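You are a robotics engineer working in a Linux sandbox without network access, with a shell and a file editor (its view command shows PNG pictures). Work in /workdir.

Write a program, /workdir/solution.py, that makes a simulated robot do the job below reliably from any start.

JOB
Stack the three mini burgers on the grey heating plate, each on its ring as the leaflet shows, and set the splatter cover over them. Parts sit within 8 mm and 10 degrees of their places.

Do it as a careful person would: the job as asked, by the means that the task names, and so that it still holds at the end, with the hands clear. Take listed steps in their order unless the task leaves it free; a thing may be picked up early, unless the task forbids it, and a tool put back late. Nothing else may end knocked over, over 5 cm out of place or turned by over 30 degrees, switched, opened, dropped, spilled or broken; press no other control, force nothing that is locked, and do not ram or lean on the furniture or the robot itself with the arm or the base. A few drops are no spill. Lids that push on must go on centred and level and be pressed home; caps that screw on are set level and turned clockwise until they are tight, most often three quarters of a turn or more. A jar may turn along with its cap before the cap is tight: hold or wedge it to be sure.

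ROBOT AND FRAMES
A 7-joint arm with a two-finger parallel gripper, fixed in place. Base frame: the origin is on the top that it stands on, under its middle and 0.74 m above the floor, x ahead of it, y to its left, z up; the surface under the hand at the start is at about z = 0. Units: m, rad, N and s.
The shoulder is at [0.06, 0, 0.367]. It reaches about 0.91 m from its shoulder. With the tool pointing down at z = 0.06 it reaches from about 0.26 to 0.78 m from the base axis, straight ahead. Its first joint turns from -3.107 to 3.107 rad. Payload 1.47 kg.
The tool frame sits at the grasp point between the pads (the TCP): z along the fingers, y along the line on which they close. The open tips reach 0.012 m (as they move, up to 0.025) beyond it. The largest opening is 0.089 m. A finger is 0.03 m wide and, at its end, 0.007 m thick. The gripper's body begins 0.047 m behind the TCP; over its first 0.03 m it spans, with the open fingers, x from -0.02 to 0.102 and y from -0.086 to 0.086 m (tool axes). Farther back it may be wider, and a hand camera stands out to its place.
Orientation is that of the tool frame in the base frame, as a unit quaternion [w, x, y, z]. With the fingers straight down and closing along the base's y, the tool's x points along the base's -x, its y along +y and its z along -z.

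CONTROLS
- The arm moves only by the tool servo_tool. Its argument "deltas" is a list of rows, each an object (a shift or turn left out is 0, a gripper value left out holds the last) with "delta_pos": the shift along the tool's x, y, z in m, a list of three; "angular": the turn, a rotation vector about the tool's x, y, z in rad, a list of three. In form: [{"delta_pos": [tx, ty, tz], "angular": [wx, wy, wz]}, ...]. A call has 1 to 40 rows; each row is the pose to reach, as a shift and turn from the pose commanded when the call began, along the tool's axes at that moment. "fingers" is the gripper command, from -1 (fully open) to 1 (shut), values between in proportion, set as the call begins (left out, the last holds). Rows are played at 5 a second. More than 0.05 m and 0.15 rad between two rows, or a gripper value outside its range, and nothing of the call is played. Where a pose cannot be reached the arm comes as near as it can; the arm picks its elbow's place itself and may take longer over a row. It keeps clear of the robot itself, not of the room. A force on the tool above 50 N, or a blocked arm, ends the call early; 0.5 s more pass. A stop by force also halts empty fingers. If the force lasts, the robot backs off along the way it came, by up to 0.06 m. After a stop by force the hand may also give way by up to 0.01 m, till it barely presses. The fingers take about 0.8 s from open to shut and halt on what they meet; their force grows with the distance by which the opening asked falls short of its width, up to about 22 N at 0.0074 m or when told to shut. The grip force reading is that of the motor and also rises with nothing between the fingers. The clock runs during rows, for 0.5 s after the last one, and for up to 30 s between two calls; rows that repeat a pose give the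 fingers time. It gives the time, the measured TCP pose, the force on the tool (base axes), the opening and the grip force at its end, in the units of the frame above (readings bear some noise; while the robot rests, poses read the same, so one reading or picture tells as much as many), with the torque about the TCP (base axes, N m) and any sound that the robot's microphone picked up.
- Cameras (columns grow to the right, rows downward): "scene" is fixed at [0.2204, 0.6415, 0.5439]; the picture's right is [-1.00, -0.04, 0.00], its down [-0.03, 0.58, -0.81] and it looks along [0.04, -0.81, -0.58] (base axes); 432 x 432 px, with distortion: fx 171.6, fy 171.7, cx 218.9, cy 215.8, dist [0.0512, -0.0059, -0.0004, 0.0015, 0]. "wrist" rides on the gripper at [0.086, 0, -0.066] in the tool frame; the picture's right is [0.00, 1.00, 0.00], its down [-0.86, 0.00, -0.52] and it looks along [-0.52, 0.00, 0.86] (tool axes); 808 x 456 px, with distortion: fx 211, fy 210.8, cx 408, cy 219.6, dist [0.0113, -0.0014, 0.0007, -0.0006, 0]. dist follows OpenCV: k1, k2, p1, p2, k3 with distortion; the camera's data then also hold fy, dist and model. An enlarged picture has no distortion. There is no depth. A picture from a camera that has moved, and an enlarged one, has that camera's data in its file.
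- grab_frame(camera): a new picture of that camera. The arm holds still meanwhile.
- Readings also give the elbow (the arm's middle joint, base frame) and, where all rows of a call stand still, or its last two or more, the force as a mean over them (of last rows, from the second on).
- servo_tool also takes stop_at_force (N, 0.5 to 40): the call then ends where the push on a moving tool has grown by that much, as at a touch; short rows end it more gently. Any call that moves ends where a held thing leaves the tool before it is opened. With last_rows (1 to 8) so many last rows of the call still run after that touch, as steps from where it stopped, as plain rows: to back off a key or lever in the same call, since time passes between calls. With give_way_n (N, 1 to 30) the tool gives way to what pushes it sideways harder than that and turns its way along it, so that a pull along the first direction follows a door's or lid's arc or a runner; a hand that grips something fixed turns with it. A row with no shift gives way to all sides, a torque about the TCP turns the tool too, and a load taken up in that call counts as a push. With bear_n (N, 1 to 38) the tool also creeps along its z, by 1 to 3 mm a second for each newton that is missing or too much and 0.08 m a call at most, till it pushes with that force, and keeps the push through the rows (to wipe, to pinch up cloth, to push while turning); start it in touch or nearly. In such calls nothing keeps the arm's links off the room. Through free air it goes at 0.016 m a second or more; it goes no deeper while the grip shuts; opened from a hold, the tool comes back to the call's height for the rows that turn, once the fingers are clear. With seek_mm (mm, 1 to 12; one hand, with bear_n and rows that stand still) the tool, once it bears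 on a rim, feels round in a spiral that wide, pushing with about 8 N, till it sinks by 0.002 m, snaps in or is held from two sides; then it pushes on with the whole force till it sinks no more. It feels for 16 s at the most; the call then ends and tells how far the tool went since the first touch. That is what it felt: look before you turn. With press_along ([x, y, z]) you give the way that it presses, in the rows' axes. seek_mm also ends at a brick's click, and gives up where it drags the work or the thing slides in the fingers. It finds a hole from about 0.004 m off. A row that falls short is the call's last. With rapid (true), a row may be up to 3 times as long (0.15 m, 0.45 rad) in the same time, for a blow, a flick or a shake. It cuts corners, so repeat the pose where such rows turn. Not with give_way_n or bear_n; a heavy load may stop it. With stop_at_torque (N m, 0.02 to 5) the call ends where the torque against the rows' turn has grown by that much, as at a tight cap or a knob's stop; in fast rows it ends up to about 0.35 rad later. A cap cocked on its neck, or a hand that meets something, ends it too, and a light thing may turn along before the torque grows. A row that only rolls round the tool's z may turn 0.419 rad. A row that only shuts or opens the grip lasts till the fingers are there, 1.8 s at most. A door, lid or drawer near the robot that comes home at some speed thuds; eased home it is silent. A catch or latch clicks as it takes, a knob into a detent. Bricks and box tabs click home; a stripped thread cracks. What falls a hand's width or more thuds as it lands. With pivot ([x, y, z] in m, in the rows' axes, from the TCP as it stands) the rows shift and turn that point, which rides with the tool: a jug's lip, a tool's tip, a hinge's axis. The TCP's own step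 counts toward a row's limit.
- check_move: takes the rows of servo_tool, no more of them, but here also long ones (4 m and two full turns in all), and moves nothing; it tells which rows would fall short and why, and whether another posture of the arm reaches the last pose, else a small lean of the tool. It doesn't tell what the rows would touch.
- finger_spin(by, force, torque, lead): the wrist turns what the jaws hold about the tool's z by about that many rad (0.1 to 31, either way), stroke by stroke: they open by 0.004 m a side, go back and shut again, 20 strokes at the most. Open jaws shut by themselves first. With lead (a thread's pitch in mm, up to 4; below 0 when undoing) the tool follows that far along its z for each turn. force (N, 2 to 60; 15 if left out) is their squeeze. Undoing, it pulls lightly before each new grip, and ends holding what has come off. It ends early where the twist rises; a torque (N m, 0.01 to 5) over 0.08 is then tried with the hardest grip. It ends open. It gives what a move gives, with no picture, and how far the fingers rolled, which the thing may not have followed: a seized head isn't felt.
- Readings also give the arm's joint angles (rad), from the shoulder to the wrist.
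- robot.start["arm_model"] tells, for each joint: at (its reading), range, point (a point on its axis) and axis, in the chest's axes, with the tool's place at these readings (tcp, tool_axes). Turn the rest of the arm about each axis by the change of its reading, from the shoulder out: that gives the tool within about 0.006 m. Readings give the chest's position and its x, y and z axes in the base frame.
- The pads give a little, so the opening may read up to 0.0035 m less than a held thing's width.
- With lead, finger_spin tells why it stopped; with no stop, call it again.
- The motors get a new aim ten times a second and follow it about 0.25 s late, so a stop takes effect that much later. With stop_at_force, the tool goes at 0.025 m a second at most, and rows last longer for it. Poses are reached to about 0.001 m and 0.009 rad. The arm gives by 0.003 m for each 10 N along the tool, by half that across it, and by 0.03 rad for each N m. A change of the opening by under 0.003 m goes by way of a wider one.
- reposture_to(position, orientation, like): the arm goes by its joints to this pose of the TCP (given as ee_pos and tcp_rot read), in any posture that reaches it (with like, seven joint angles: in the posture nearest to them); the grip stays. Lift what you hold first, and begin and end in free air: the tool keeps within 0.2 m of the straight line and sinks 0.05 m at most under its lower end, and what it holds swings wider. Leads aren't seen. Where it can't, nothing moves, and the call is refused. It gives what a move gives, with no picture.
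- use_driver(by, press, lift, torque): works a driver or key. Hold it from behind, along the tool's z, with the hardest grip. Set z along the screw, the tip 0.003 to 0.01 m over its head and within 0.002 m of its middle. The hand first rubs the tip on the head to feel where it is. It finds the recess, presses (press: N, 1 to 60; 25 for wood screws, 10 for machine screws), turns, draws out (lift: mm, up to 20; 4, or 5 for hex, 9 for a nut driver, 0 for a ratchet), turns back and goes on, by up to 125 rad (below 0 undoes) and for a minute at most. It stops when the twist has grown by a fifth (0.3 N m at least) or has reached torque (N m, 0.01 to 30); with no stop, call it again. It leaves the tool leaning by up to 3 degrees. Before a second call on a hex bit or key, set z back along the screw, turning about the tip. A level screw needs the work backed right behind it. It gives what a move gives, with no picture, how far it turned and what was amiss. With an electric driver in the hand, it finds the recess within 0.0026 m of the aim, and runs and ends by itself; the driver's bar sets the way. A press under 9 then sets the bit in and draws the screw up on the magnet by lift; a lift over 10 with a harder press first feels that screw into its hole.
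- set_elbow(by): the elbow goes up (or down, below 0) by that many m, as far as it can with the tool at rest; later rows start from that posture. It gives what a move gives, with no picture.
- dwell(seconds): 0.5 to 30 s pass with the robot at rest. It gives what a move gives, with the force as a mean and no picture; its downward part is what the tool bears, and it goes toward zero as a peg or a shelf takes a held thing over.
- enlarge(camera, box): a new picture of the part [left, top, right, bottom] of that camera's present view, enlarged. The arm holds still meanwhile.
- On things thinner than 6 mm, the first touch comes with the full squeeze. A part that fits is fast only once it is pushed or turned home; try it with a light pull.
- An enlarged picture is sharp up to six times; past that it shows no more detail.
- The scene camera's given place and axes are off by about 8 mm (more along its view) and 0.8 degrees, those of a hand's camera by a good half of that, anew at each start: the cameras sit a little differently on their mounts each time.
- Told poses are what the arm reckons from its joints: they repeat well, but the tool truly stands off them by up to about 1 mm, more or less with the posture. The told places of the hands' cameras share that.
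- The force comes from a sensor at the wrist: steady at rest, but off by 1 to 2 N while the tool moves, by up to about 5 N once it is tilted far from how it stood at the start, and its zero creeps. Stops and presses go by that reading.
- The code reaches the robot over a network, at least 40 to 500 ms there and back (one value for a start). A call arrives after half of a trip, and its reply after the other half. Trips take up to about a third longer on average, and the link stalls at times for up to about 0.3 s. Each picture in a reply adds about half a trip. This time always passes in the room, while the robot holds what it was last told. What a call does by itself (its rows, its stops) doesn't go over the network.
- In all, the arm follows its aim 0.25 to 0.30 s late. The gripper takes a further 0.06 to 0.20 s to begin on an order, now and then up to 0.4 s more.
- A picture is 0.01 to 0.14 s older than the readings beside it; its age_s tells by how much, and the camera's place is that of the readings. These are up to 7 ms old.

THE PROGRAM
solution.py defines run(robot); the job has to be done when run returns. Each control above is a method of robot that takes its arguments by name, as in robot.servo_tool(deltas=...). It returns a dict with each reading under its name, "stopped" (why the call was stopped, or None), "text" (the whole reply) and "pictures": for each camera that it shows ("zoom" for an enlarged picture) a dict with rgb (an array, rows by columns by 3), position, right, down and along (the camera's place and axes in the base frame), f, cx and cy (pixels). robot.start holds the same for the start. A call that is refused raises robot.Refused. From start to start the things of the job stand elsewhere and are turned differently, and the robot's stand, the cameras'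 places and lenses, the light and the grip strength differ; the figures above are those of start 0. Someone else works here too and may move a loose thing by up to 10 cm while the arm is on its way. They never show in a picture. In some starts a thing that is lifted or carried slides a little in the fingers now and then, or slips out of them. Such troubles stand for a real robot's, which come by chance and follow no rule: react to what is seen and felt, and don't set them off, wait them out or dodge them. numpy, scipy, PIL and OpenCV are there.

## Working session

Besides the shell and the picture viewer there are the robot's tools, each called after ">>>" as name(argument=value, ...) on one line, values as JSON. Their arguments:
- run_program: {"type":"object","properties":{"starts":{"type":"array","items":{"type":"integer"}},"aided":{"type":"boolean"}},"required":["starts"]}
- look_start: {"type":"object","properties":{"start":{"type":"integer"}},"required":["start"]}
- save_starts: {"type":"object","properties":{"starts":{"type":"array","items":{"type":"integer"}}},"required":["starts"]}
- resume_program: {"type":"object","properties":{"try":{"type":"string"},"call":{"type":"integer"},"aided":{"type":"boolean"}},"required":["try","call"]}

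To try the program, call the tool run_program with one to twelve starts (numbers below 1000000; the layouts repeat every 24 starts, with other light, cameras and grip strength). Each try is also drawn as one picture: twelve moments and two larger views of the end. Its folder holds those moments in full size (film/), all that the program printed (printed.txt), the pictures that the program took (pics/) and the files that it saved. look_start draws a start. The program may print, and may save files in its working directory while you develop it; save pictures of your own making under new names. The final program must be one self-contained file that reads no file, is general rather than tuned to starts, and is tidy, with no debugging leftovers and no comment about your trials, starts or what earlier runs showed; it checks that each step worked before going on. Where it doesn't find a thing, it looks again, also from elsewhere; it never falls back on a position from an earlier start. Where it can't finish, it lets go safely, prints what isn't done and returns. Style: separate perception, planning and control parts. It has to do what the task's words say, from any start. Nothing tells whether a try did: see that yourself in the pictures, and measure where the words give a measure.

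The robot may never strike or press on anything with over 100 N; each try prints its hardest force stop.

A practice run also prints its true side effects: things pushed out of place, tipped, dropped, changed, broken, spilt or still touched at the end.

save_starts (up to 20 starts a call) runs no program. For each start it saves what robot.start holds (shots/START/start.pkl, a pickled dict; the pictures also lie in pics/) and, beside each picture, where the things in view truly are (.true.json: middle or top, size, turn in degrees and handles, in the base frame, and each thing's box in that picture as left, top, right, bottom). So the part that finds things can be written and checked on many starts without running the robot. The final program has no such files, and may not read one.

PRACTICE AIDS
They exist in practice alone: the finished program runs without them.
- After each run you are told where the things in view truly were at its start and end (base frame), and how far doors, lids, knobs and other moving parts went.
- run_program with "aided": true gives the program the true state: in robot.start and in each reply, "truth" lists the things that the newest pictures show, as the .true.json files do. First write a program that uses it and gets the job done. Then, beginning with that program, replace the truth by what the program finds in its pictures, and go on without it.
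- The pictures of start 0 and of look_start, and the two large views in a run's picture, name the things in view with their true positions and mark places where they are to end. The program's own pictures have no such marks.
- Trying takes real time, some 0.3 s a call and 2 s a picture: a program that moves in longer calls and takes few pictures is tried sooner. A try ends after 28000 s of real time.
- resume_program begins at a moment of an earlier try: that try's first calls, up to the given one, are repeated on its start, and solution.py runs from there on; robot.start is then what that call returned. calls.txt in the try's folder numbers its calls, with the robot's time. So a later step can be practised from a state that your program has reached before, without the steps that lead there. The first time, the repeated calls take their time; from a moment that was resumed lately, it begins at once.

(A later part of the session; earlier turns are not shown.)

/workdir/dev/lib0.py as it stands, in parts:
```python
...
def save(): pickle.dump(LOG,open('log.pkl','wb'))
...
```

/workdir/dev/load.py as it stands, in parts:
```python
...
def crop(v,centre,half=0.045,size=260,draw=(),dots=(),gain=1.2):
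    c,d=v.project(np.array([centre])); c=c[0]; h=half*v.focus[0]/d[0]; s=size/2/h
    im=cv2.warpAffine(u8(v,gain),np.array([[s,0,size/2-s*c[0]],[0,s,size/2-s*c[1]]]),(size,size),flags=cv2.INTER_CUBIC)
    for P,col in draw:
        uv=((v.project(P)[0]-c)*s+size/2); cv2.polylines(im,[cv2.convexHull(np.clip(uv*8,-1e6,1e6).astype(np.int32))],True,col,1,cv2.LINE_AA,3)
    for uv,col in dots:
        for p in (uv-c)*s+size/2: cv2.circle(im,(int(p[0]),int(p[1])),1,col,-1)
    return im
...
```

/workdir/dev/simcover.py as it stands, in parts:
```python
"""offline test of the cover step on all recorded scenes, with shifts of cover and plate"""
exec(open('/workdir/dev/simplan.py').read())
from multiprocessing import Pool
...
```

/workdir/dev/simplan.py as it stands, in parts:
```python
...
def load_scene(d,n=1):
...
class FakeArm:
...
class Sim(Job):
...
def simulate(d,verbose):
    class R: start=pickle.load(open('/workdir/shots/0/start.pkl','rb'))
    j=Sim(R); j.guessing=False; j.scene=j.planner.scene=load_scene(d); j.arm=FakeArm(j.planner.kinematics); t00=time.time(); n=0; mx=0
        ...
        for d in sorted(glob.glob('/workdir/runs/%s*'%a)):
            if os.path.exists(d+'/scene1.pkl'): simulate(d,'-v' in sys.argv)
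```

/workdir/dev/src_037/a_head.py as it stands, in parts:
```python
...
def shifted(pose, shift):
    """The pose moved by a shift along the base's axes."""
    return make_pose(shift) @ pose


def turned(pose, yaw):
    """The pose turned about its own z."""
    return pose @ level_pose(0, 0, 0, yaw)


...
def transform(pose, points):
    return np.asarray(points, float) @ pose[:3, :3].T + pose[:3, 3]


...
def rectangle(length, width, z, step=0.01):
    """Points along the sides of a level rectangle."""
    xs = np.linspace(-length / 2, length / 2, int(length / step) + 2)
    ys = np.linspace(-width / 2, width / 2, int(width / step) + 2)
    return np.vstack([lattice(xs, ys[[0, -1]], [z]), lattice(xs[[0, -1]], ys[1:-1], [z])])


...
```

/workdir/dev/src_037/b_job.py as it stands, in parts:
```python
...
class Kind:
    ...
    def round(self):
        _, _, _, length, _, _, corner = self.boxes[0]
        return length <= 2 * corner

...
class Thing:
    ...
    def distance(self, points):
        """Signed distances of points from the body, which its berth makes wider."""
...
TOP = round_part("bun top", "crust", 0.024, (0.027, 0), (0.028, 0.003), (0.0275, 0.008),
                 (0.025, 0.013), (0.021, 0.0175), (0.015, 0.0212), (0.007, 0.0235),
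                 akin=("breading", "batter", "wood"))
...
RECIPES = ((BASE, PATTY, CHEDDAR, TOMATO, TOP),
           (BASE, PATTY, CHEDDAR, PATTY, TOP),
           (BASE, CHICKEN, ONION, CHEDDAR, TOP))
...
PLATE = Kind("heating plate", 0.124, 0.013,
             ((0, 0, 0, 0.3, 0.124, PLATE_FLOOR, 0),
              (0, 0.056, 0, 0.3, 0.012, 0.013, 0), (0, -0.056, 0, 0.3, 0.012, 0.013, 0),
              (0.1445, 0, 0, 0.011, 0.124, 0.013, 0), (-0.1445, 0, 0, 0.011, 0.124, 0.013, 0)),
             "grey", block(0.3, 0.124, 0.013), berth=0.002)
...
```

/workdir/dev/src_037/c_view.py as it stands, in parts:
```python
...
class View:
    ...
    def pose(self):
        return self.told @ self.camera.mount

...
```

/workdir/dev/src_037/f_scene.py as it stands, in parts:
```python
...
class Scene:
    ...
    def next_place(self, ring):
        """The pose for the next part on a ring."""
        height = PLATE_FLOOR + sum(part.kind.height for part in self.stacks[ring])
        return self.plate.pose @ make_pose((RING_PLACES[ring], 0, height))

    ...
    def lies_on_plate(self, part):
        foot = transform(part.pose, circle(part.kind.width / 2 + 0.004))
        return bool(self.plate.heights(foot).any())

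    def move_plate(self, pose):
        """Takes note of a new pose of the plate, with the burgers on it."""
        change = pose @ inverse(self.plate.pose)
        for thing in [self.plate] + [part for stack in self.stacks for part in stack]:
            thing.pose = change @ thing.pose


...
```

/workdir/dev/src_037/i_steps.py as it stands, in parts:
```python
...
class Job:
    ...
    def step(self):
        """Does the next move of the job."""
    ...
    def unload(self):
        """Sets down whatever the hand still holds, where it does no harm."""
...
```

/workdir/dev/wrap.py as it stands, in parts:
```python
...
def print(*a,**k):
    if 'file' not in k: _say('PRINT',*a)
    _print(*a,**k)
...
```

>>> run_program(starts=[373,374,375,376,377,378,379,380,381,382,383,386], aided=true)

```text
start 373: the program ran to its end; ended at 661 s after 359 calls; force stops 0; side effects: none; picture: runs/038_start373/film.png
truly, at the start (base frame, m): heating plate middle [0.273, -0.05, 0.007], turned -90.0 degrees; mini bun base middle [0.387, 0.031, 0.008], turned 92.0 degrees; mini patty middle [0.119, -0.435, 0.006], turned 106.0 degrees; cheddar square middle [0.414, -0.458, 0.02], turned -90.0 degrees; tomato slice middle [0.327, -0.293, 0.015], turned -64.0 degrees; mini bun top middle [0.251, 0.215, 0.022], turned 48.0 degrees; mini bun base middle [0.157, 0.386, 0.018], turned 20.0 degrees; mini patty middle [0.129, -0.275, 0.006], turned 81.0 degrees; cheddar square middle [0.414, -0.37, 0.02], turned -90.0 degrees; mini patty middle [0.564, -0.266, 0.006], turned -4.0 degrees; mini bun top middle [0.5, 0.24, 0.012], turned -15.0 degrees; mini bun base middle [0.159, 0.195, 0.018], turned -77.0 degrees; chicken fillet middle [0.153, -0.18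, 0.008], turned 29.0 degrees; onion ring middle [0.408, -0.167, 0.006], turned -81.0 degrees; cheddar square middle [0.414, -0.282, 0.02], turned -90.0 degrees; mini bun top middle [0.292, 0.421, 0.018], turned -121.0 degrees
truly, at the end (base frame, m): heating plate middle [0.273, -0.05, 0.007], turned -90.0 degrees; mini bun base middle [0.273, 0.036, 0.014], turned 122.0 degrees; mini patty middle [0.272, -0.049, 0.044], turned -179.0 degrees; mini bun top middle [0.273, 0.036, 0.059], turned -56.0 degrees; mini bun base middle [0.273, -0.136, 0.014], turned -86.0 degrees; mini patty middle [0.274, -0.05, 0.028], turned 141.0 degrees; mini bun top middle [0.273, -0.051, 0.062], turned 1.0 degrees; mini bun base middle [0.272, -0.051, 0.014], turned -179.0 degrees; chicken fillet middle [0.273, -0.136, 0.029], turned 74.0 degrees; cheddar square middle [0.272, -0.05, 0.036], turned -3.0 degrees; mini bun top middle [0.273, -0.136, 0.065], turned -150.0 degrees; splatter cover middle [0.272, -0.05, 0.057], turned -90.0 degrees; leaflet middle [0.67, 0.018, 0.133], turned -91.0 degrees; fillings board middle [0.328, -0.37, 0.009], turned -90.0 degrees
Done: the three burgers are stacked and covered.

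start 374: the program ran to its end; ended at 618 s after 378 calls; force stops 0; side effects: none; picture: runs/038_start374/film.png
truly, at the start (base frame, m): heating plate middle [0.263, -0.053, 0.007], turned -92.0 degrees; mini bun base middle [0.268, -0.074, 0.014], turned -117.0 degrees; mini patty middle [0.457, -0.551, 0.006], turned 16.0 degrees; cheddar square middle [0.414, -0.458, 0.02], turned -90.0 degrees; tomato slice middle [0.126, -0.478, 0.005], turned -134.0 degrees; mini bun top middle [0.224, 0.319, 0.022], turned -147.0 degrees; mini bun base middle [0.384, 0.413, 0.008], turned -56.0 degrees; mini patty middle [0.289, -0.382, 0.016], turned 169.0 degrees; cheddar square middle [0.414, -0.37, 0.02], turned -90.0 degrees; mini patty middle [0.298, -0.232, 0.016], turned -63.0 degrees; mini bun top middle [0.171, 0.402, 0.022], turned -9.0 degrees; mini bun base middle [0.16, 0.185, 0.018], turned 103.0 degrees; chicken fillet middle [0.122, -0.256, 0.008], turned -11.0 degrees; onion ring middle [0.601, -0.343, 0.006], turned 10.0 degrees; cheddar square middle [0.414, -0.282, 0.02], turned -90.0 degrees; mini bun top middle [0.432, 0.32, 0.012], turned -16.0 degrees
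truly, at the end (base frame, m): heating plate middle [0.263, -0.053, 0.007], turned -92.0 degrees; mini bun base middle [0.265, -0.053, 0.014], turned -120.0 degrees; mini patty middle [0.264, -0.053, 0.044], turned 118.0 degrees; cheddar square middle [0.26, -0.139, 0.051], turned 0.0 degrees; mini bun top middle [0.265, 0.033, 0.059], turned 106.0 degrees; mini bun base middle [0.261, -0.139, 0.014], turned -148.0 degrees; mini patty middle [0.267, 0.033, 0.028], turned -118.0 degrees; cheddar square middle [0.267, 0.034, 0.036], turned -2.0 degrees; mini patty middle [0.264, -0.052, 0.028], turned -51.0 degrees; mini bun top middle [0.261, -0.139, 0.065], turned -100.0 degrees; mini bun base middle [0.268, 0.032, 0.014], turned 41.0 degrees; chicken fillet middle [0.261, -0.139, 0.029], turned 18.0 degrees; onion ring middle [0.26, -0.138, 0.043], turned 9.0 degrees; cheddar square middle [0.265, -0.053, 0.036], turned -3.0 degrees; mini bun top middle [0.262, -0.052, 0.062], turned -77.0 degrees; splatter cover middle [0.262, -0.053, 0.057], turned -93.0 degrees
Done: the three burgers are stacked and covered.

start 375: the program ran to its end; ended at 665 s after 371 calls; force stops 0; side effects: none; picture: runs/038_start375/film.png
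truly, at the start (base frame, m): heating plate middle [0.282, 0.141, 0.007], turned -96.0 degrees; mini bun base middle [0.175, 0.562, 0.018], turned 151.0 degrees; mini patty middle [0.575, -0.187, 0.006], turned -135.0 degrees; cheddar square middle [0.414, -0.258, 0.02], turned -90.0 degrees; tomato slice middle [0.269, -0.157, 0.015], turned -19.0 degrees; mini bun top middle [0.469, 0.588, 0.012], turned 173.0 degrees; mini bun base middle [0.097, 0.416, 0.018], turned -41.0 degrees; mini patty middle [0.431, -0.4, 0.006], turned -112.0 degrees; cheddar square middle [0.414, -0.17, 0.02], turned -90.0 degrees; mini patty middle [0.233, -0.37, 0.006], turned 86.0 degrees; mini bun top middle [0.388, 0.552, 0.012], turned -173.0 degrees; mini bun base middle [0.192, 0.401, 0.018], turned 18.0 degrees; chicken fillet middle [0.328, -0.082, 0.018], turned -90.0 degrees; onion ring middle [0.084, -0.216, 0.006], turned 4.0 degrees; cheddar square middle [0.414, -0.082, 0.02], turned -90.0 degrees; mini bun top middle [0.452, 0.467, 0.012], turned 175.0 degrees
truly, at the end (base frame, m): heating plate middle [0.282, 0.141, 0.007], turned -96.0 degrees; mini bun base middle [0.273, 0.055, 0.014], turned 117.0 degrees; mini patty middle [0.281, 0.141, 0.028], turned -97.0 degrees; cheddar square middle [0.274, 0.056, 0.051], turned -5.0 degrees; tomato slice middle [0.29, 0.227, 0.042], turned 49.0 degrees; mini bun top middle [0.273, 0.055, 0.065], turned 62.0 degrees; mini bun base middle [0.282, 0.141, 0.014], turned -106.0 degrees; mini patty middle [0.282, 0.141, 0.044], turned -42.0 degrees; cheddar square middle [0.29, 0.228, 0.036], turned 82.0 degrees; mini patty middle [0.289, 0.226, 0.028], turned -160.0 degrees; mini bun top middle [0.282, 0.141, 0.062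], turned -178.0 degrees; mini bun base middle [0.291, 0.227, 0.014], turned -17.0 degrees; chicken fillet middle [0.274, 0.056, 0.029], turned -51.0 degrees; onion ring middle [0.273, 0.056, 0.043], turned 117.0 degrees; cheddar square middle [0.282, 0.141, 0.036], turned -2.0 degrees; mini bun top middle [0.289, 0.226, 0.059], turned 125.0 degrees
Done: the three burgers are stacked and covered.

start 376: the program ran to its end; ended at 695 s after 405 calls; force stops 0; side effects: none; picture: runs/038_start376/film.png
truly, at the start (base frame, m): heating plate middle [0.242, 0.061, 0.007], turned -93.0 degrees; mini bun base middle [0.269, 0.56, 0.008], turned -75.0 degrees; mini patty middle [0.533, -0.425, 0.006], turned 137.0 degrees; cheddar square middle [0.414, -0.358, 0.02], turned -90.0 degrees; tomato slice middle [0.288, -0.334, 0.015], turned 146.0 degrees; mini bun top middle [0.511, 0.294, 0.012], turned 106.0 degrees; mini bun base middle [0.226, 0.093, 0.014], turned 132.0 degrees; mini patty middle [0.237, -0.039, 0.012], turned 77.0 degrees; cheddar square middle [0.414, -0.27, 0.02], turned -90.0 degrees; mini patty middle [0.11, -0.405, 0.006], turned 13.0 degrees; mini bun top middle [0.221, 0.366, 0.022], turned -122.0 degrees; mini bun base middle [0.169, 0.496, 0.018], turned 121.0 degrees; chicken fillet middle [0.203, -0.258, 0.018], turned -112.0 degrees; onion ring middle [0.507, -0.257, 0.006], turned -50.0 degrees; cheddar square middle [0.414, -0.182, 0.02], turned -90.0 degrees; mini bun top middle [0.428, 0.442, 0.012], turned -107.0 degrees
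truly, at the end (base frame, m): heating plate middle [0.242, 0.061, 0.007], turned -93.0 degrees; mini bun base middle [0.238, -0.024, 0.014], turned -152.0 degrees; mini patty middle [0.244, 0.061, 0.044], turned -91.0 degrees; cheddar square middle [0.238, -0.024, 0.051], turned -4.0 degrees; mini bun top middle [0.244, 0.061, 0.062], turned 88.0 degrees; mini bun base middle [0.243, 0.062, 0.014], turned 158.0 degrees; mini patty middle [0.244, 0.061, 0.028], turned -166.0 degrees; cheddar square middle [0.248, 0.147, 0.036], turned -1.0 degrees; mini bun top middle [0.248, 0.147, 0.059], turned -139.0 degrees; chicken fillet middle [0.237, -0.026, 0.029], turned -146.0 degrees; onion ring middle [0.237, -0.025, 0.043], turned -38.0 degrees; cheddar square middle [0.244, 0.06, 0.036], turned -4.0 degrees; mini bun top middle [0.238, -0.025, 0.065], turned -169.0 degrees; splatter cover middle [0.243, 0.06, 0.057], turned -93.0 degrees; leaflet middle [0.665, 0.03, 0.133], turned -93.0 degrees
Done: the three burgers are stacked and covered.

start 377: the program ran to its end; ended at 795 s after 447 calls; force stops 0; side effects: none; picture: runs/038_start377/film.png
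truly, at the start (base frame, m): heating plate middle [0.294, -0.207, 0.007], turned -84.0 degrees; mini bun base middle [0.163, -0.018, 0.017], turned -100.0 degrees; mini patty middle [0.118, -0.501, 0.006], turned -105.0 degrees; cheddar square middle [0.414, -0.608, 0.02], turned -90.0 degrees; tomato slice middle [0.322, -0.437, 0.015], turned -91.0 degrees; mini bun top middle [0.422, 0.192, 0.012], turned 143.0 degrees; mini bun base middle [0.259, 0.014, 0.018], turned 73.0 degrees; mini patty middle [0.081, -0.25, 0.006], turned -179.0 degrees; cheddar square middle [0.414, -0.52, 0.02], turned -90.0 degrees; mini patty middle [0.165, -0.275, 0.006], turned 12.0 degrees; mini bun top middle [0.246, 0.093, 0.022], turned -99.0 degrees; mini bun base middle [0.297, 0.304, 0.008], turned -65.0 degrees; chicken fillet middle [0.217, -0.517, 0.018], turned 90.0 degrees; onion ring middle [0.142, -0.606, 0.006], turned 167.0 degrees; cheddar square middle [0.414, -0.432, 0.02], turned -90.0 degrees; mini bun top middle [0.474, 0.027, 0.012], turned 177.0 degrees
truly, at the end (base frame, m): heating plate middle [0.293, -0.208, 0.007], turned -84.0 degrees; mini bun base middle [0.295, -0.209, 0.014], turned -151.0 degrees; mini patty middle [0.293, -0.207, 0.044], turned 23.0 degrees; cheddar square middle [0.302, -0.293, 0.051], turned -84.0 degrees; tomato slice middle [0.286, -0.121, 0.042], turned 59.0 degrees; mini bun top middle [0.304, -0.293, 0.065], turned 59.0 degrees; mini bun base middle [0.284, -0.123, 0.014], turned 62.0 degrees; mini patty middle [0.284, -0.121, 0.028], turned -113.0 degrees; cheddar square middle [0.284, -0.123, 0.036], turned 9.0 degrees; mini patty middle [0.295, -0.207, 0.028], turned 33.0 degrees; mini bun top middle [0.285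, -0.121, 0.059], turned -138.0 degrees; mini bun base middle [0.303, -0.294, 0.014], turned -149.0 degrees; chicken fillet middle [0.303, -0.293, 0.029], turned 112.0 degrees; cheddar square middle [0.298, -0.206, 0.036], turned -84.0 degrees; mini bun top middle [0.294, -0.207, 0.062], turned 78.0 degrees; splatter cover middle [0.296, -0.207, 0.057], turned -84.0 degrees
Trouble: the tomato slice is not in the hand.
Trouble: nothing can be cleared away without a new look at the table.
Trouble: the tomato slice is not where it was.
Trouble: the tomato slice is not in the hand.
Trouble: the bun top is not in the hand.
Done: the three burgers are stacked and covered.

start 378: the program ran to its end; ended at 640 s after 395 calls; force stops 0; side effects: none; picture: runs/038_start378/film.png
truly, at the start (base frame, m): heating plate middle [0.25, 0.136, 0.007], turned -97.0 degrees; mini bun base middle [0.41, 0.641, 0.008], turned 17.0 degrees; mini patty middle [0.326, -0.204, 0.016], turned -123.0 degrees; cheddar square middle [0.414, -0.258, 0.02], turned -90.0 degrees; tomato slice middle [0.225, 0.029, 0.011], turned 61.0 degrees; mini bun top middle [0.265, 0.384, 0.022], turned -10.0 degrees; mini bun base middle [0.284, 0.199, 0.016], turned 33.0 degrees; mini patty middle [0.135, -0.192, 0.006], turned -70.0 degrees; cheddar square middle [0.414, -0.17, 0.02], turned -90.0 degrees; mini patty middle [0.368, -0.371, 0.006], turned 90.0 degrees; mini bun top middle [0.439, 0.398, 0.012], turned -157.0 degrees; mini bun base middle [0.427, 0.538, 0.008], turned 8.0 degrees; chicken fillet middle [0.217, -0.183, 0.018], turned -171.0 degrees; onion ring middle [0.641, -0.132, 0.006], turned 23.0 degrees; cheddar square middle [0.414, -0.082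, 0.02], turned -90.0 degrees; mini bun top middle [0.242, 0.489, 0.022], turned -78.0 degrees
truly, at the end (base frame, m): heating plate middle [0.25, 0.136, 0.007], turned -97.0 degrees; mini bun base middle [0.239, 0.05, 0.014], turned -34.0 degrees; mini patty middle [0.259, 0.221, 0.028], turned -55.0 degrees; cheddar square middle [0.241, 0.051, 0.051], turned -7.0 degrees; mini bun top middle [0.26, 0.223, 0.059], turned -17.0 degrees; mini bun base middle [0.26, 0.222, 0.014], turned 71.0 degrees; mini patty middle [0.249, 0.137, 0.028], turned 43.0 degrees; cheddar square middle [0.261, 0.222, 0.036], turned -8.0 degrees; mini patty middle [0.251, 0.138, 0.044], turned -172.0 degrees; mini bun top middle [0.25, 0.137, 0.062], turned -179.0 degrees; mini bun base middle [0.25, 0.136, 0.014], turned -15.0 degrees; chicken fillet middle [0.24, 0.051, 0.029], turned -58.0 degrees; onion ring middle [0.238, 0.05, 0.043], turned 92.0 degrees; cheddar square middle [0.25, 0.139, 0.036], turned 84.0 degrees; mini bun top middle [0.24, 0.051, 0.065], turned -114.0 degrees; splatter cover middle [0.249, 0.137, 0.057], turned -97.0 degrees
Done: the three burgers are stacked and covered.

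start 379: the program ran to its end; ended at 581 s after 377 calls; force stops 0; side effects: none; picture: runs/038_start379/film.png
truly, at the start (base frame, m): heating plate middle [0.293, -0.142, 0.007], turned -91.0 degrees; mini bun base middle [0.289, -0.093, 0.014], turned 3.0 degrees; mini patty middle [0.592, -0.55, 0.006], turned 66.0 degrees; cheddar square middle [0.414, -0.558, 0.02], turned -90.0 degrees; tomato slice middle [0.311, -0.241, 0.011], turned 97.0 degrees; mini bun top middle [0.282, 0.166, 0.022], turned -144.0 degrees; mini bun base middle [0.357, 0.218, 0.018], turned -88.0 degrees; mini patty middle [0.044, -0.375, 0.006], turned 159.0 degrees; cheddar square middle [0.414, -0.47, 0.02], turned -90.0 degrees; mini patty middle [0.276, -0.693, 0.006], turned -52.0 degrees; mini bun top middle [0.435, 0.068, 0.012], turned -49.0 degrees; mini bun base middle [0.269, 0.067, 0.018], turned 120.0 degrees; chicken fillet middle [0.242, -0.348, 0.018], turned 59.0 degrees; onion ring middle [0.29, -0.444, 0.016], turned 46.0 degrees; cheddar square middle [0.414, -0.382, 0.02], turned -90.0 degrees; mini bun top middle [0.285, 0.318, 0.022], turned -59.0 degrees
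truly, at the end (base frame, m): heating plate middle [0.293, -0.142, 0.007], turned -91.0 degrees; mini bun base middle [0.295, -0.056, 0.014], turned -13.0 degrees; mini patty middle [0.294, -0.056, 0.028], turned 126.0 degrees; cheddar square middle [0.291, -0.228, 0.051], turned -1.0 degrees; tomato slice middle [0.296, -0.056, 0.042], turned 98.0 degrees; mini bun top middle [0.293, -0.142, 0.062], turned 156.0 degrees; mini bun base middle [0.291, -0.228, 0.014], turned -165.0 degrees; mini patty middle [0.292, -0.142, 0.028], turned -141.0 degrees; cheddar square middle [0.296, -0.056, 0.036], turned -1.0 degrees; mini patty middle [0.293, -0.141, 0.044], turned -69.0 degrees; mini bun top middle [0.294, -0.056, 0.059], turned -65.0 degrees; mini bun base middle [0.294, -0.143, 0.014], turned 30.0 degrees; chicken fillet middle [0.291, -0.227, 0.029], turned 73.0 degrees; cheddar square middle [0.294, -0.142, 0.036], turned -1.0 degrees; mini bun top middle [0.291, -0.227, 0.065], turned -179.0 degrees; splatter cover middle [0.294, -0.142, 0.057], turned -91.0 degrees
Done: the three burgers are stacked and covered.

start 380: the program ran to its end; ended at 707 s after 380 calls; force stops 0; side effects: none; picture: runs/038_start380/film.png
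truly, at the start (base frame, m): heating plate middle [0.285, 0.257, 0.007], turned -91.0 degrees; mini bun base middle [0.294, 0.349, 0.014], turned 51.0 degrees; mini patty middle [0.203, -0.137, 0.016], turned 105.0 degrees; cheddar square middle [0.414, -0.158, 0.02], turned -90.0 degrees; tomato slice middle [0.293, -0.063, 0.015], turned 62.0 degrees; mini bun top middle [0.238, 0.603, 0.022], turned 53.0 degrees; mini bun base middle [0.223, 0.461, 0.018], turned -95.0 degrees; mini patty middle [0.123, -0.225, 0.006], turned -74.0 degrees; cheddar square middle [0.414, -0.07, 0.02], turned -90.0 degrees; mini patty middle [0.243, 0.05, 0.016], turned -22.0 degrees; mini bun top middle [0.46, 0.544, 0.012], turned 92.0 degrees; mini bun base middle [0.257, 0.782, 0.008], turned -148.0 degrees; chicken fillet middle [0.13, 0.272, 0.008], turned 153.0 degrees; onion ring middle [0.332, -0.186, 0.016], turned 39.0 degrees; cheddar square middle [0.414, 0.018, 0.02], turned -90.0 degrees; mini bun top middle [0.538, 0.649, 0.012], turned -164.0 degrees
truly, at the end (base frame, m): heating plate middle [0.285, 0.257, 0.007], turned -91.0 degrees; mini patty middle [0.29, 0.344, 0.028], turned -139.0 degrees; cheddar square middle [0.283, 0.171, 0.051], turned -1.0 degrees; mini bun top middle [0.287, 0.343, 0.059], turned 39.0 degrees; cheddar square middle [0.287, 0.343, 0.036], turned 91.0 degrees; mini patty middle [0.285, 0.258, 0.028], turned 39.0 degrees; mini bun top middle [0.285, 0.258, 0.062], turned 61.0 degrees; mini bun base middle [0.284, 0.17, 0.014], turned -133.0 degrees; chicken fillet middle [0.283, 0.17, 0.029], turned 153.0 degrees; onion ring middle [0.282, 0.17, 0.043], turned 113.0 degrees; cheddar square middle [0.285, 0.258, 0.036],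 turned -91.0 degrees; mini bun top middle [0.284, 0.171, 0.065], turned -106.0 degrees; splatter cover middle [0.286, 0.257, 0.057], turned -91.0 degrees; leaflet middle [0.661, 0.238, 0.133], turned -92.0 degrees; bun board middle [0.308, 0.57, 0.005], turned -90.0 degrees
Done: the three burgers are stacked and covered.

start 381: the program ran to its end; ended at 599 s after 413 calls; force stops 0; side effects: none; picture: runs/038_start381/film.png
truly, at the start (base frame, m): heating plate middle [0.273, -0.15, 0.007], turned -90.0 degrees; mini bun base middle [0.309, 0.366, 0.008], turned 173.0 degrees; mini patty middle [0.083, -0.401, 0.006], turned 50.0 degrees; cheddar square middle [0.414, -0.558, 0.02], turned -90.0 degrees; tomato slice middle [0.1, -0.209, 0.005], turned -35.0 degrees; mini bun top middle [0.251, -0.054, 0.02], turned -144.0 degrees; mini bun base middle [0.202, 0.225, 0.018], turned -55.0 degrees; mini patty middle [0.268, -0.437, 0.016], turned 5.0 degrees; cheddar square middle [0.414, -0.47, 0.02], turned -90.0 degrees; mini patty middle [0.511, -0.472, 0.006], turned 125.0 degrees; mini bun top middle [0.321, 0.122, 0.022], turned 6.0 degrees; mini bun base middle [0.481, 0.099, 0.008], turned -84.0 degrees; chicken fillet middle [0.262, -0.199, 0.014], turned 145.0 degrees; onion ring middle [0.276, -0.358, 0.016], turned 24.0 degrees; cheddar square middle [0.414, -0.382, 0.02], turned -90.0 degrees; mini bun top middle [0.467, 0.194, 0.012], turned 117.0 degrees
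truly, at the end (base frame, m): heating plate middle [0.273, -0.15, 0.007], turned -90.0 degrees; mini bun base middle [0.273, -0.236, 0.014], turned 68.0 degrees; mini patty middle [0.273, -0.063, 0.028], turned 126.0 degrees; cheddar square middle [0.273, -0.237, 0.051], turned -90.0 degrees; tomato slice middle [0.274, -0.064, 0.042], turned 41.0 degrees; mini bun top middle [0.272, -0.236, 0.065], turned 172.0 degrees; mini bun base middle [0.273, -0.15, 0.014], turned -127.0 degrees; mini patty middle [0.273, -0.15, 0.028], turned 35.0 degrees; cheddar square middle [0.275, -0.064, 0.036], turned -1.0 degrees; mini patty middle [0.272, -0.149, 0.044], turned 140.0 degrees; mini bun top middle [0.273, -0.064, 0.059], turned -24.0 degrees; mini bun base middle [0.273, -0.064, 0.014], turned -130.0 degrees; chicken fillet middle [0.273, -0.236, 0.029], turned 130.0 degrees; cheddar square middle [0.274, -0.15, 0.036], turned -1.0 degrees; mini bun top middle [0.273, -0.15, 0.062], turned 11.0 degrees; splatter cover middle [0.274, -0.15, 0.057], turned -90.0 degrees
Trouble: the bun base is not where it was.
Done: the three burgers are stacked and covered.

start 382: the program ran to its end; ended at 576 s after 386 calls; force stops 0; side effects: none; picture: runs/038_start382/film.png
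truly, at the start (base frame, m): heating plate middle [0.288, 0.156, 0.007], turned -85.0 degrees; mini bun base middle [0.16, 0.065, 0.008], turned 107.0 degrees; mini patty middle [0.2, -0.037, 0.016], turned -118.0 degrees; cheddar square middle [0.414, -0.258, 0.02], turned -90.0 degrees; tomato slice middle [0.551, -0.105, 0.005], turned -95.0 degrees; mini bun top middle [0.3, 0.269, 0.02], turned -113.0 degrees; mini bun base middle [0.147, 0.648, 0.018], turned 91.0 degrees; mini patty middle [0.057, -0.263, 0.006], turned -101.0 degrees; cheddar square middle [0.414, -0.17, 0.02], turned -90.0 degrees; mini patty middle [0.139, -0.352, 0.006], turned -170.0 degrees; mini bun top middle [0.141, 0.43, 0.022], turned -132.0 degrees; mini bun base middle [0.413, 0.539, 0.008], turned 37.0 degrees; chicken fillet middle [0.236, -0.199, 0.018], turned -13.0 degrees; onion ring middle [0.331, -0.089, 0.016], turned 162.0 degrees; cheddar square middle [0.414, -0.082, 0.02], turned -90.0 degrees; mini bun top middle [0.288, 0.42, 0.018], turned 70.0 degrees
truly, at the end (base frame, m): heating plate middle [0.288, 0.156, 0.007], turned -85.0 degrees; mini bun base middle [0.296, 0.071, 0.014], turned 172.0 degrees; mini patty middle [0.288, 0.155, 0.028], turned -67.0 degrees; cheddar square middle [0.297, 0.071, 0.051], turned 5.0 degrees; mini bun top middle [0.28, 0.241, 0.059], turned -77.0 degrees; mini bun base middle [0.29, 0.157, 0.014], turned 37.0 degrees; mini patty middle [0.28, 0.241, 0.028], turned 39.0 degrees; cheddar square middle [0.28, 0.242, 0.036], turned 93.0 degrees; mini patty middle [0.287, 0.155, 0.044], turned -44.0 degrees; mini bun top middle [0.296, 0.069, 0.065], turned 171.0 degrees; mini bun base middle [0.281, 0.242, 0.014], turned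 27.0 degrees; chicken fillet middle [0.295, 0.071, 0.029], turned 39.0 degrees; onion ring middle [0.295, 0.072, 0.043], turned -178.0 degrees; cheddar square middle [0.288, 0.156, 0.036], turned 6.0 degrees; mini bun top middle [0.289, 0.156, 0.062], turned 104.0 degrees; splatter cover middle [0.288, 0.157, 0.057], turned -84.0 degrees
Done: the three burgers are stacked and covered.

start 383: the program ran to its end; ended at 666 s after 376 calls; force stops 0; side effects: none; picture: runs/038_start383/film.png
truly, at the start (base frame, m): heating plate middle [0.238, 0.155, 0.007], turned -98.0 degrees; mini bun base middle [0.262, 0.187, 0.014], turned -160.0 degrees; mini patty middle [0.115, -0.32, 0.006], turned 99.0 degrees; cheddar square middle [0.414, -0.258, 0.02], turned -90.0 degrees; tomato slice middle [0.33, -0.228, 0.015], turned 149.0 degrees; mini bun top middle [0.295, 0.635, 0.018], turned 129.0 degrees; mini bun base middle [0.42, 0.46, 0.008], turned -65.0 degrees; mini patty middle [0.297, -0.362, 0.006], turned 129.0 degrees; cheddar square middle [0.414, -0.17, 0.02], turned -90.0 degrees; mini patty middle [0.208, -0.099, 0.016], turned -122.0 degrees; mini bun top middle [0.48, 0.365, 0.012], turned 147.0 degrees; mini bun base middle [0.16, 0.425, 0.018], turned 32.0 degrees; chicken fillet middle [0.314, -0.059, 0.018], turned 44.0 degrees; onion ring middle [0.493, -0.225, 0.006], turned -1.0 degrees; cheddar square middle [0.414, -0.082, 0.02], turned -90.0 degrees; mini bun top middle [0.15, 0.583, 0.022], turned -76.0 degrees
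truly, at the end (base frame, m): heating plate middle [0.238, 0.155, 0.007], turned -98.0 degrees; mini bun base middle [0.239, 0.155, 0.014], turned -123.0 degrees; mini patty middle [0.249, 0.239, 0.028], turned -134.0 degrees; cheddar square middle [0.226, 0.071, 0.051], turned 84.0 degrees; mini bun top middle [0.227, 0.069, 0.065], turned 125.0 degrees; mini bun base middle [0.228, 0.069, 0.014], turned -88.0 degrees; mini patty middle [0.238, 0.154, 0.044], turned -135.0 degrees; cheddar square middle [0.25, 0.241, 0.036], turned 79.0 degrees; mini patty middle [0.239, 0.155, 0.028], turned -25.0 degrees; mini bun top middle [0.25, 0.24, 0.059], turned 155.0 degrees; mini bun base middle [0.25, 0.239, 0.014], turned 11.0 degrees; chicken fillet middle [0.228, 0.069, 0.029], turned 97.0 degrees; onion ring middle [0.226, 0.069, 0.043], turned 51.0 degrees; cheddar square middle [0.239, 0.154, 0.036], turned -8.0 degrees; mini bun top middle [0.238, 0.154, 0.062], turned -83.0 degrees; splatter cover middle [0.238, 0.156, 0.057], turned 82.0 degrees
Done: the three burgers are stacked and covered.

start 386: the program ran to its end; ended at 685 s after 389 calls; force stops 0; side effects: none; picture: runs/038_start386/film.png
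truly, at the start (base frame, m): heating plate middle [0.236, -0.125, 0.007], turned -90.0 degrees; mini bun base middle [0.295, 0.051, 0.018], turned 162.0 degrees; mini patty middle [0.29, -0.584, 0.016], turned 87.0 degrees; cheddar square middle [0.452, -0.551, 0.02], turned -86.0 degrees; tomato slice middle [0.088, -0.269, 0.005], turned -18.0 degrees; mini bun top middle [0.22, 0.216, 0.022], turned 162.0 degrees; mini bun base middle [0.425, 0.056, 0.008], turned 67.0 degrees; mini patty middle [0.302, -0.418, 0.016], turned -79.0 degrees; cheddar square middle [0.445, -0.463, 0.02], turned -86.0 degrees; mini patty middle [0.235, -0.131, 0.012], turned 122.0 degrees; mini bun top middle [0.434, 0.155, 0.012], turned -151.0 degrees; mini bun base middle [0.49, 0.308, 0.008], turned -157.0 degrees; chicken fillet middle [0.258, -0.235, 0.014], turned 90.0 degrees; onion ring middle [0.064, -0.483, 0.006], turned -86.0 degrees; cheddar square middle [0.439, -0.375, 0.02], turned -86.0 degrees; mini bun top middle [0.213, 0.348, 0.018], turned 76.0 degrees
truly, at the end (base frame, m): heating plate middle [0.236, -0.126, 0.007], turned -90.0 degrees; mini bun base middle [0.236, -0.04, 0.014], turned 153.0 degrees; mini patty middle [0.236, -0.126, 0.044], turned 147.0 degrees; cheddar square middle [0.235, -0.212, 0.051], turned -90.0 degrees; tomato slice middle [0.238, -0.041, 0.042], turned 57.0 degrees; mini bun top middle [0.237, -0.04, 0.059], turned 148.0 degrees; mini bun base middle [0.237, -0.127, 0.014], turned -23.0 degrees; mini patty middle [0.237, -0.04, 0.028], turned -33.0 degrees; cheddar square middle [0.237, -0.039, 0.036], turned -92.0 degrees; mini patty middle [0.236, -0.127, 0.028], turned 107.0 degrees; mini bun top middle [0.236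, -0.126, 0.062], turned 74.0 degrees; mini bun base middle [0.237, -0.215, 0.014], turned 128.0 degrees; chicken fillet middle [0.237, -0.214, 0.029], turned 13.0 degrees; onion ring middle [0.236, -0.212, 0.043], turned -40.0 degrees; cheddar square middle [0.237, -0.126, 0.036], turned 0.0 degrees; mini bun top middle [0.235, -0.212, 0.065], turned -59.0 degrees
Done: the three burgers are stacked and covered.
```

```bash
cd /workdir && ls runs/038_start375/film | tail -5; python - <<'E'
from PIL import Image
ims=[Image.open(f'/workdir/runs/{r}/film.png') for r in ('038_start375','038_start386','037_start364')]
W=Image.new('RGB',(1280,400*3))
for i,im in enumerate(ims): W.paste(im.crop((0,600,1280,1000)),(0,400*i))
W.save('/tmp/ends.png')
E
for r in 038_start375 038_start386 037_start364; do grep "splatter cover\|let go" runs/$r/dev.txt | tail -3 | cut -c1-170; done
```

```text
07_271s.png
08_333s.png
09_413s.png
10_539s.png
11_665s.png
 660.5 let go twist -0.66 [ 0.52 -0.15  0.06  2.98  0.04  0.31  0.63] [0.1, 0.2, -0.1]
 662.0 #370 find splatter cover 1 True at [0.2813 0.14   0.0585] tilt 0 sup 0.85 sight 0.93
 662.0 adopted splatter cover
 682.1 let go twist 0.60 [-0.55 -0.14  0.04  2.89 -0.22  0.68 -0.3 ] [0.0, -0.3, -0.2]
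 683.3 #388 find splatter cover 1 True at [ 0.2359 -0.1257  0.0585] tilt 0 sup 0.71 sight 0.87
 683.3 adopted splatter cover
 705.6 let go twist 0.28 [-0.25 -0.15  0.    2.92 -0.07  0.53 -0.2 ] [-0.3, -0.2, 0.7]
 707.0 #377 find splatter cover 1 True at [ 0.2899 -0.0643  0.0584] tilt 0 sup 0.66 sight 1.00
 707.0 adopted splatter cover
```

View /tmp/ends.png

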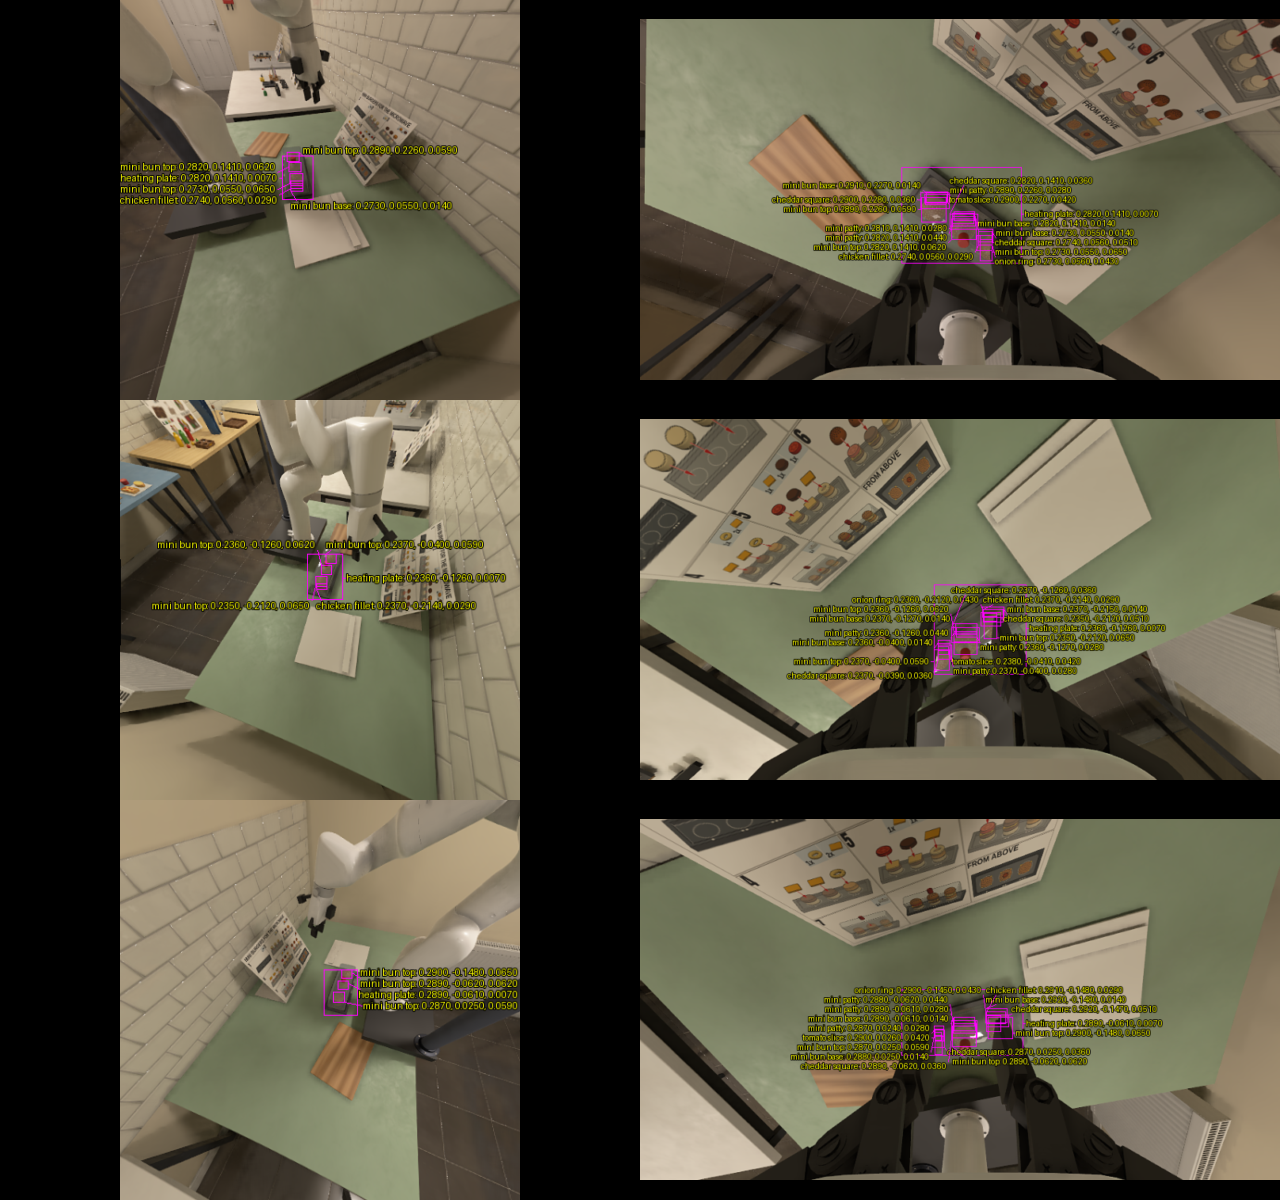

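```bash
cd /workdir; cat runs/0[23]*/printed.txt | grep -h "Trouble\|Not done\|Done\|failed" | sed 's/bun base\|bun top\|tomato slice\|cheddar square\|onion ring\|chicken fillet\|patty/X/g' | sort | uniq -c | sort -rn | head -40; python - <<'E'
import glob,re,numpy as np
for d in sorted(glob.glob('/workdir/runs/0[23]*/dev.txt')):
    ps=[np.array(list(map(float,m.split()))) for m in re.findall(r'SURVEY \d+ plate at \[([^\]]+)\]',open(d).read())]
    if len(ps)>1 and max(np.linalg.norm(p-ps[0]) for p in ps)>0.008: print(d,[p[:2].round(3) for p in ps][:4])
E
```

```text
    110 Done: the three burgers are stacked and covered.
     73 Trouble: the X is not in the hand.
     68 Trouble: no part for the next step can be found or gripped.
     34 Trouble: the X is not where it was.
     26 Not done: the cover is not in its place.
     19 Trouble: the hand does not get where it should.
     18 Trouble: the table cannot be surveyed.
     13 Setting down failed: the hand does not get where it should.
     12 Trouble: there is no way to grip the splatter cover.
     11 Trouble: there is no way to grip the X.
      9 Trouble: the splatter cover is not where it was.
      8 Trouble: the splatter cover is not in sight.
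      8 Trouble: the cover was let go on purpose.
      7 Trouble: there is no way to set the splatter cover down.
      7 Trouble: the upturned X lies the other way up.
      6 Not done: burger 3 lacks X.
      5 Trouble: the splatter cover is not in the hand.
      5 Not done: burger 2 lacks X.
      5 Not done: burger 1 lacks X, X, X, X.
      4 Trouble: the plate or a burger is not where it was.
      4 Trouble: nothing can be cleared away without a new look at the table.
      4 Not done: burger 2 lacks X, X, X, X.
      3 Not done: burger 3 lacks X, X, X, X.
      3 Not done: burger 3 lacks X, X, X, X, X.
      3 Not done: burger 3 lacks X
      2 Trouble: the upturned X is not in the hand.
      2 Trouble: the X met something on its way down.
      2 Trouble: the X is not where it was set down.
      2 Trouble: a burger has been disturbed.
      2 Not done: burger 2 lacks X, X, X, X, X.
      2 Not done: burger 2 lacks X
      2 Not done: burger 1 lacks X.
      2 Not done: burger 1 lacks X
      1 Trouble: the upturned bun lies the other way up.
      1 Trouble: the upturned bun is not in the hand.
      1 Trouble: the upturned X is not where it was.
      1 Trouble: the X lies the other way up.
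      1 Trouble: a finger met something at the X.
      1 Setting down failed: the plate or a burger is not where it was.
      1 Setting down failed: the X is not in the hand.
/workdir/runs/028_start217/dev.txt [array([ 0.274, -0.2  ]), array([ 0.251, -0.18 ])]
```

```bash
cd /workdir && grep -n "SURVEY\|PRINT" runs/028_start217/dev.txt | cut -c1-150; cat > dev/simplate.py <<'E'
"""offline test: plate shifted by up to 10 cm; last layer + cover"""
exec(open('/workdir/dev/simplan.py').read())
from multiprocessing import Pool
class R: start=pickle.load(open('/workdir/shots/0/start.pkl','rb'))
def one(a):
    d,seed=a; rng=np.random.default_rng(seed)
    j=Sim(R); j.guessing=False; sc=j.scene=j.planner.scene=load_scene(d); j.arm=FakeArm(j.planner.kinematics)
    sc.loose=[p for p in sc.loose if p.kind is TOP and not sc.lies_on_plate(p)]
    for ring,rec in enumerate(RECIPES):
        for k in rec[:4 if ring<len(sc.loose) else 5]: sc.stacks[ring].append(Thing(k,sc.next_place(ring)))
    old=sc.plate.pose
    for _ in range(80):
        a=rng.uniform(0,6.28); new=shifted(turned(old,rng.uniform(-.2,.2)),(rng.uniform(.03,.1)*np.array([np.cos(a),np.sin(a),0])))
        pts=transform(new,rectangle(PLATE.boxes[0][3],PLATE.boxes[0][4],.003,.01))
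        if min(t.distance(pts).min() for t in [sc.stand,sc.cover,sc.leaflet]+sc.boards+sc.loose)>0.005 and min(t.distance(pts+(0,0,.08)).min() for t in [sc.stand])>0.0: sc.move_plate(new); break
    out=[]
    for n in range(9):
        j.arm.log=[]; j.info=''
        try: j.step()
        except Trouble as e:
            out.append(str(e)); 
            try: j.unload()
            except Exception as e2: out.append(repr(e2))
            if len(out)>2: break
        if j.covered: break
    return os.path.basename(d),seed,j.covered,out,old[:2,3].round(3),sc.plate.pose[:2,3].round(3)
ds=[d for d in sorted(glob.glob('/workdir/runs/03[578]_*')) if os.path.exists(d+'/scene1.pkl')]
jobs=[(d,i+100*k) for i,d in enumerate(ds) for k in range(2)]
print(len(jobs))
with Pool(2) as p:
    for r in p.imap_unordered(one,jobs):
        if r[3] or not r[2]: print(*r,flush=True)
E
time OMP_NUM_THREADS=1 timeout 560 python dev/simplate.py
```

```text
1:  37.9 SURVEY 15 plate at [ 0.274  -0.1998  0.0065] tilt 0 ERR [ 1.   0.2 -0.5] true tilt 0 yawerr 0.0 mount [ 0.0012 -0.0017  0.0097] [-0.0001 -0.0
31: 124.8 PRINT Trouble: the plate or a burger is not where it was.
34: 164.9 SURVEY 15 plate at [ 0.2506 -0.1804  0.0065] tilt 0 ERR [ 0.6  0.6 -0.5] true tilt 0 yawerr 0.5 mount [ 0.0012 -0.0017  0.0097] [-0.0001 -0.
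211: 672.8 PRINT Done: the three burgers are stacked and covered.
72
   way out
   way out
real	6m52.668s
user	13m38.860s
sys	0m0.188s
```

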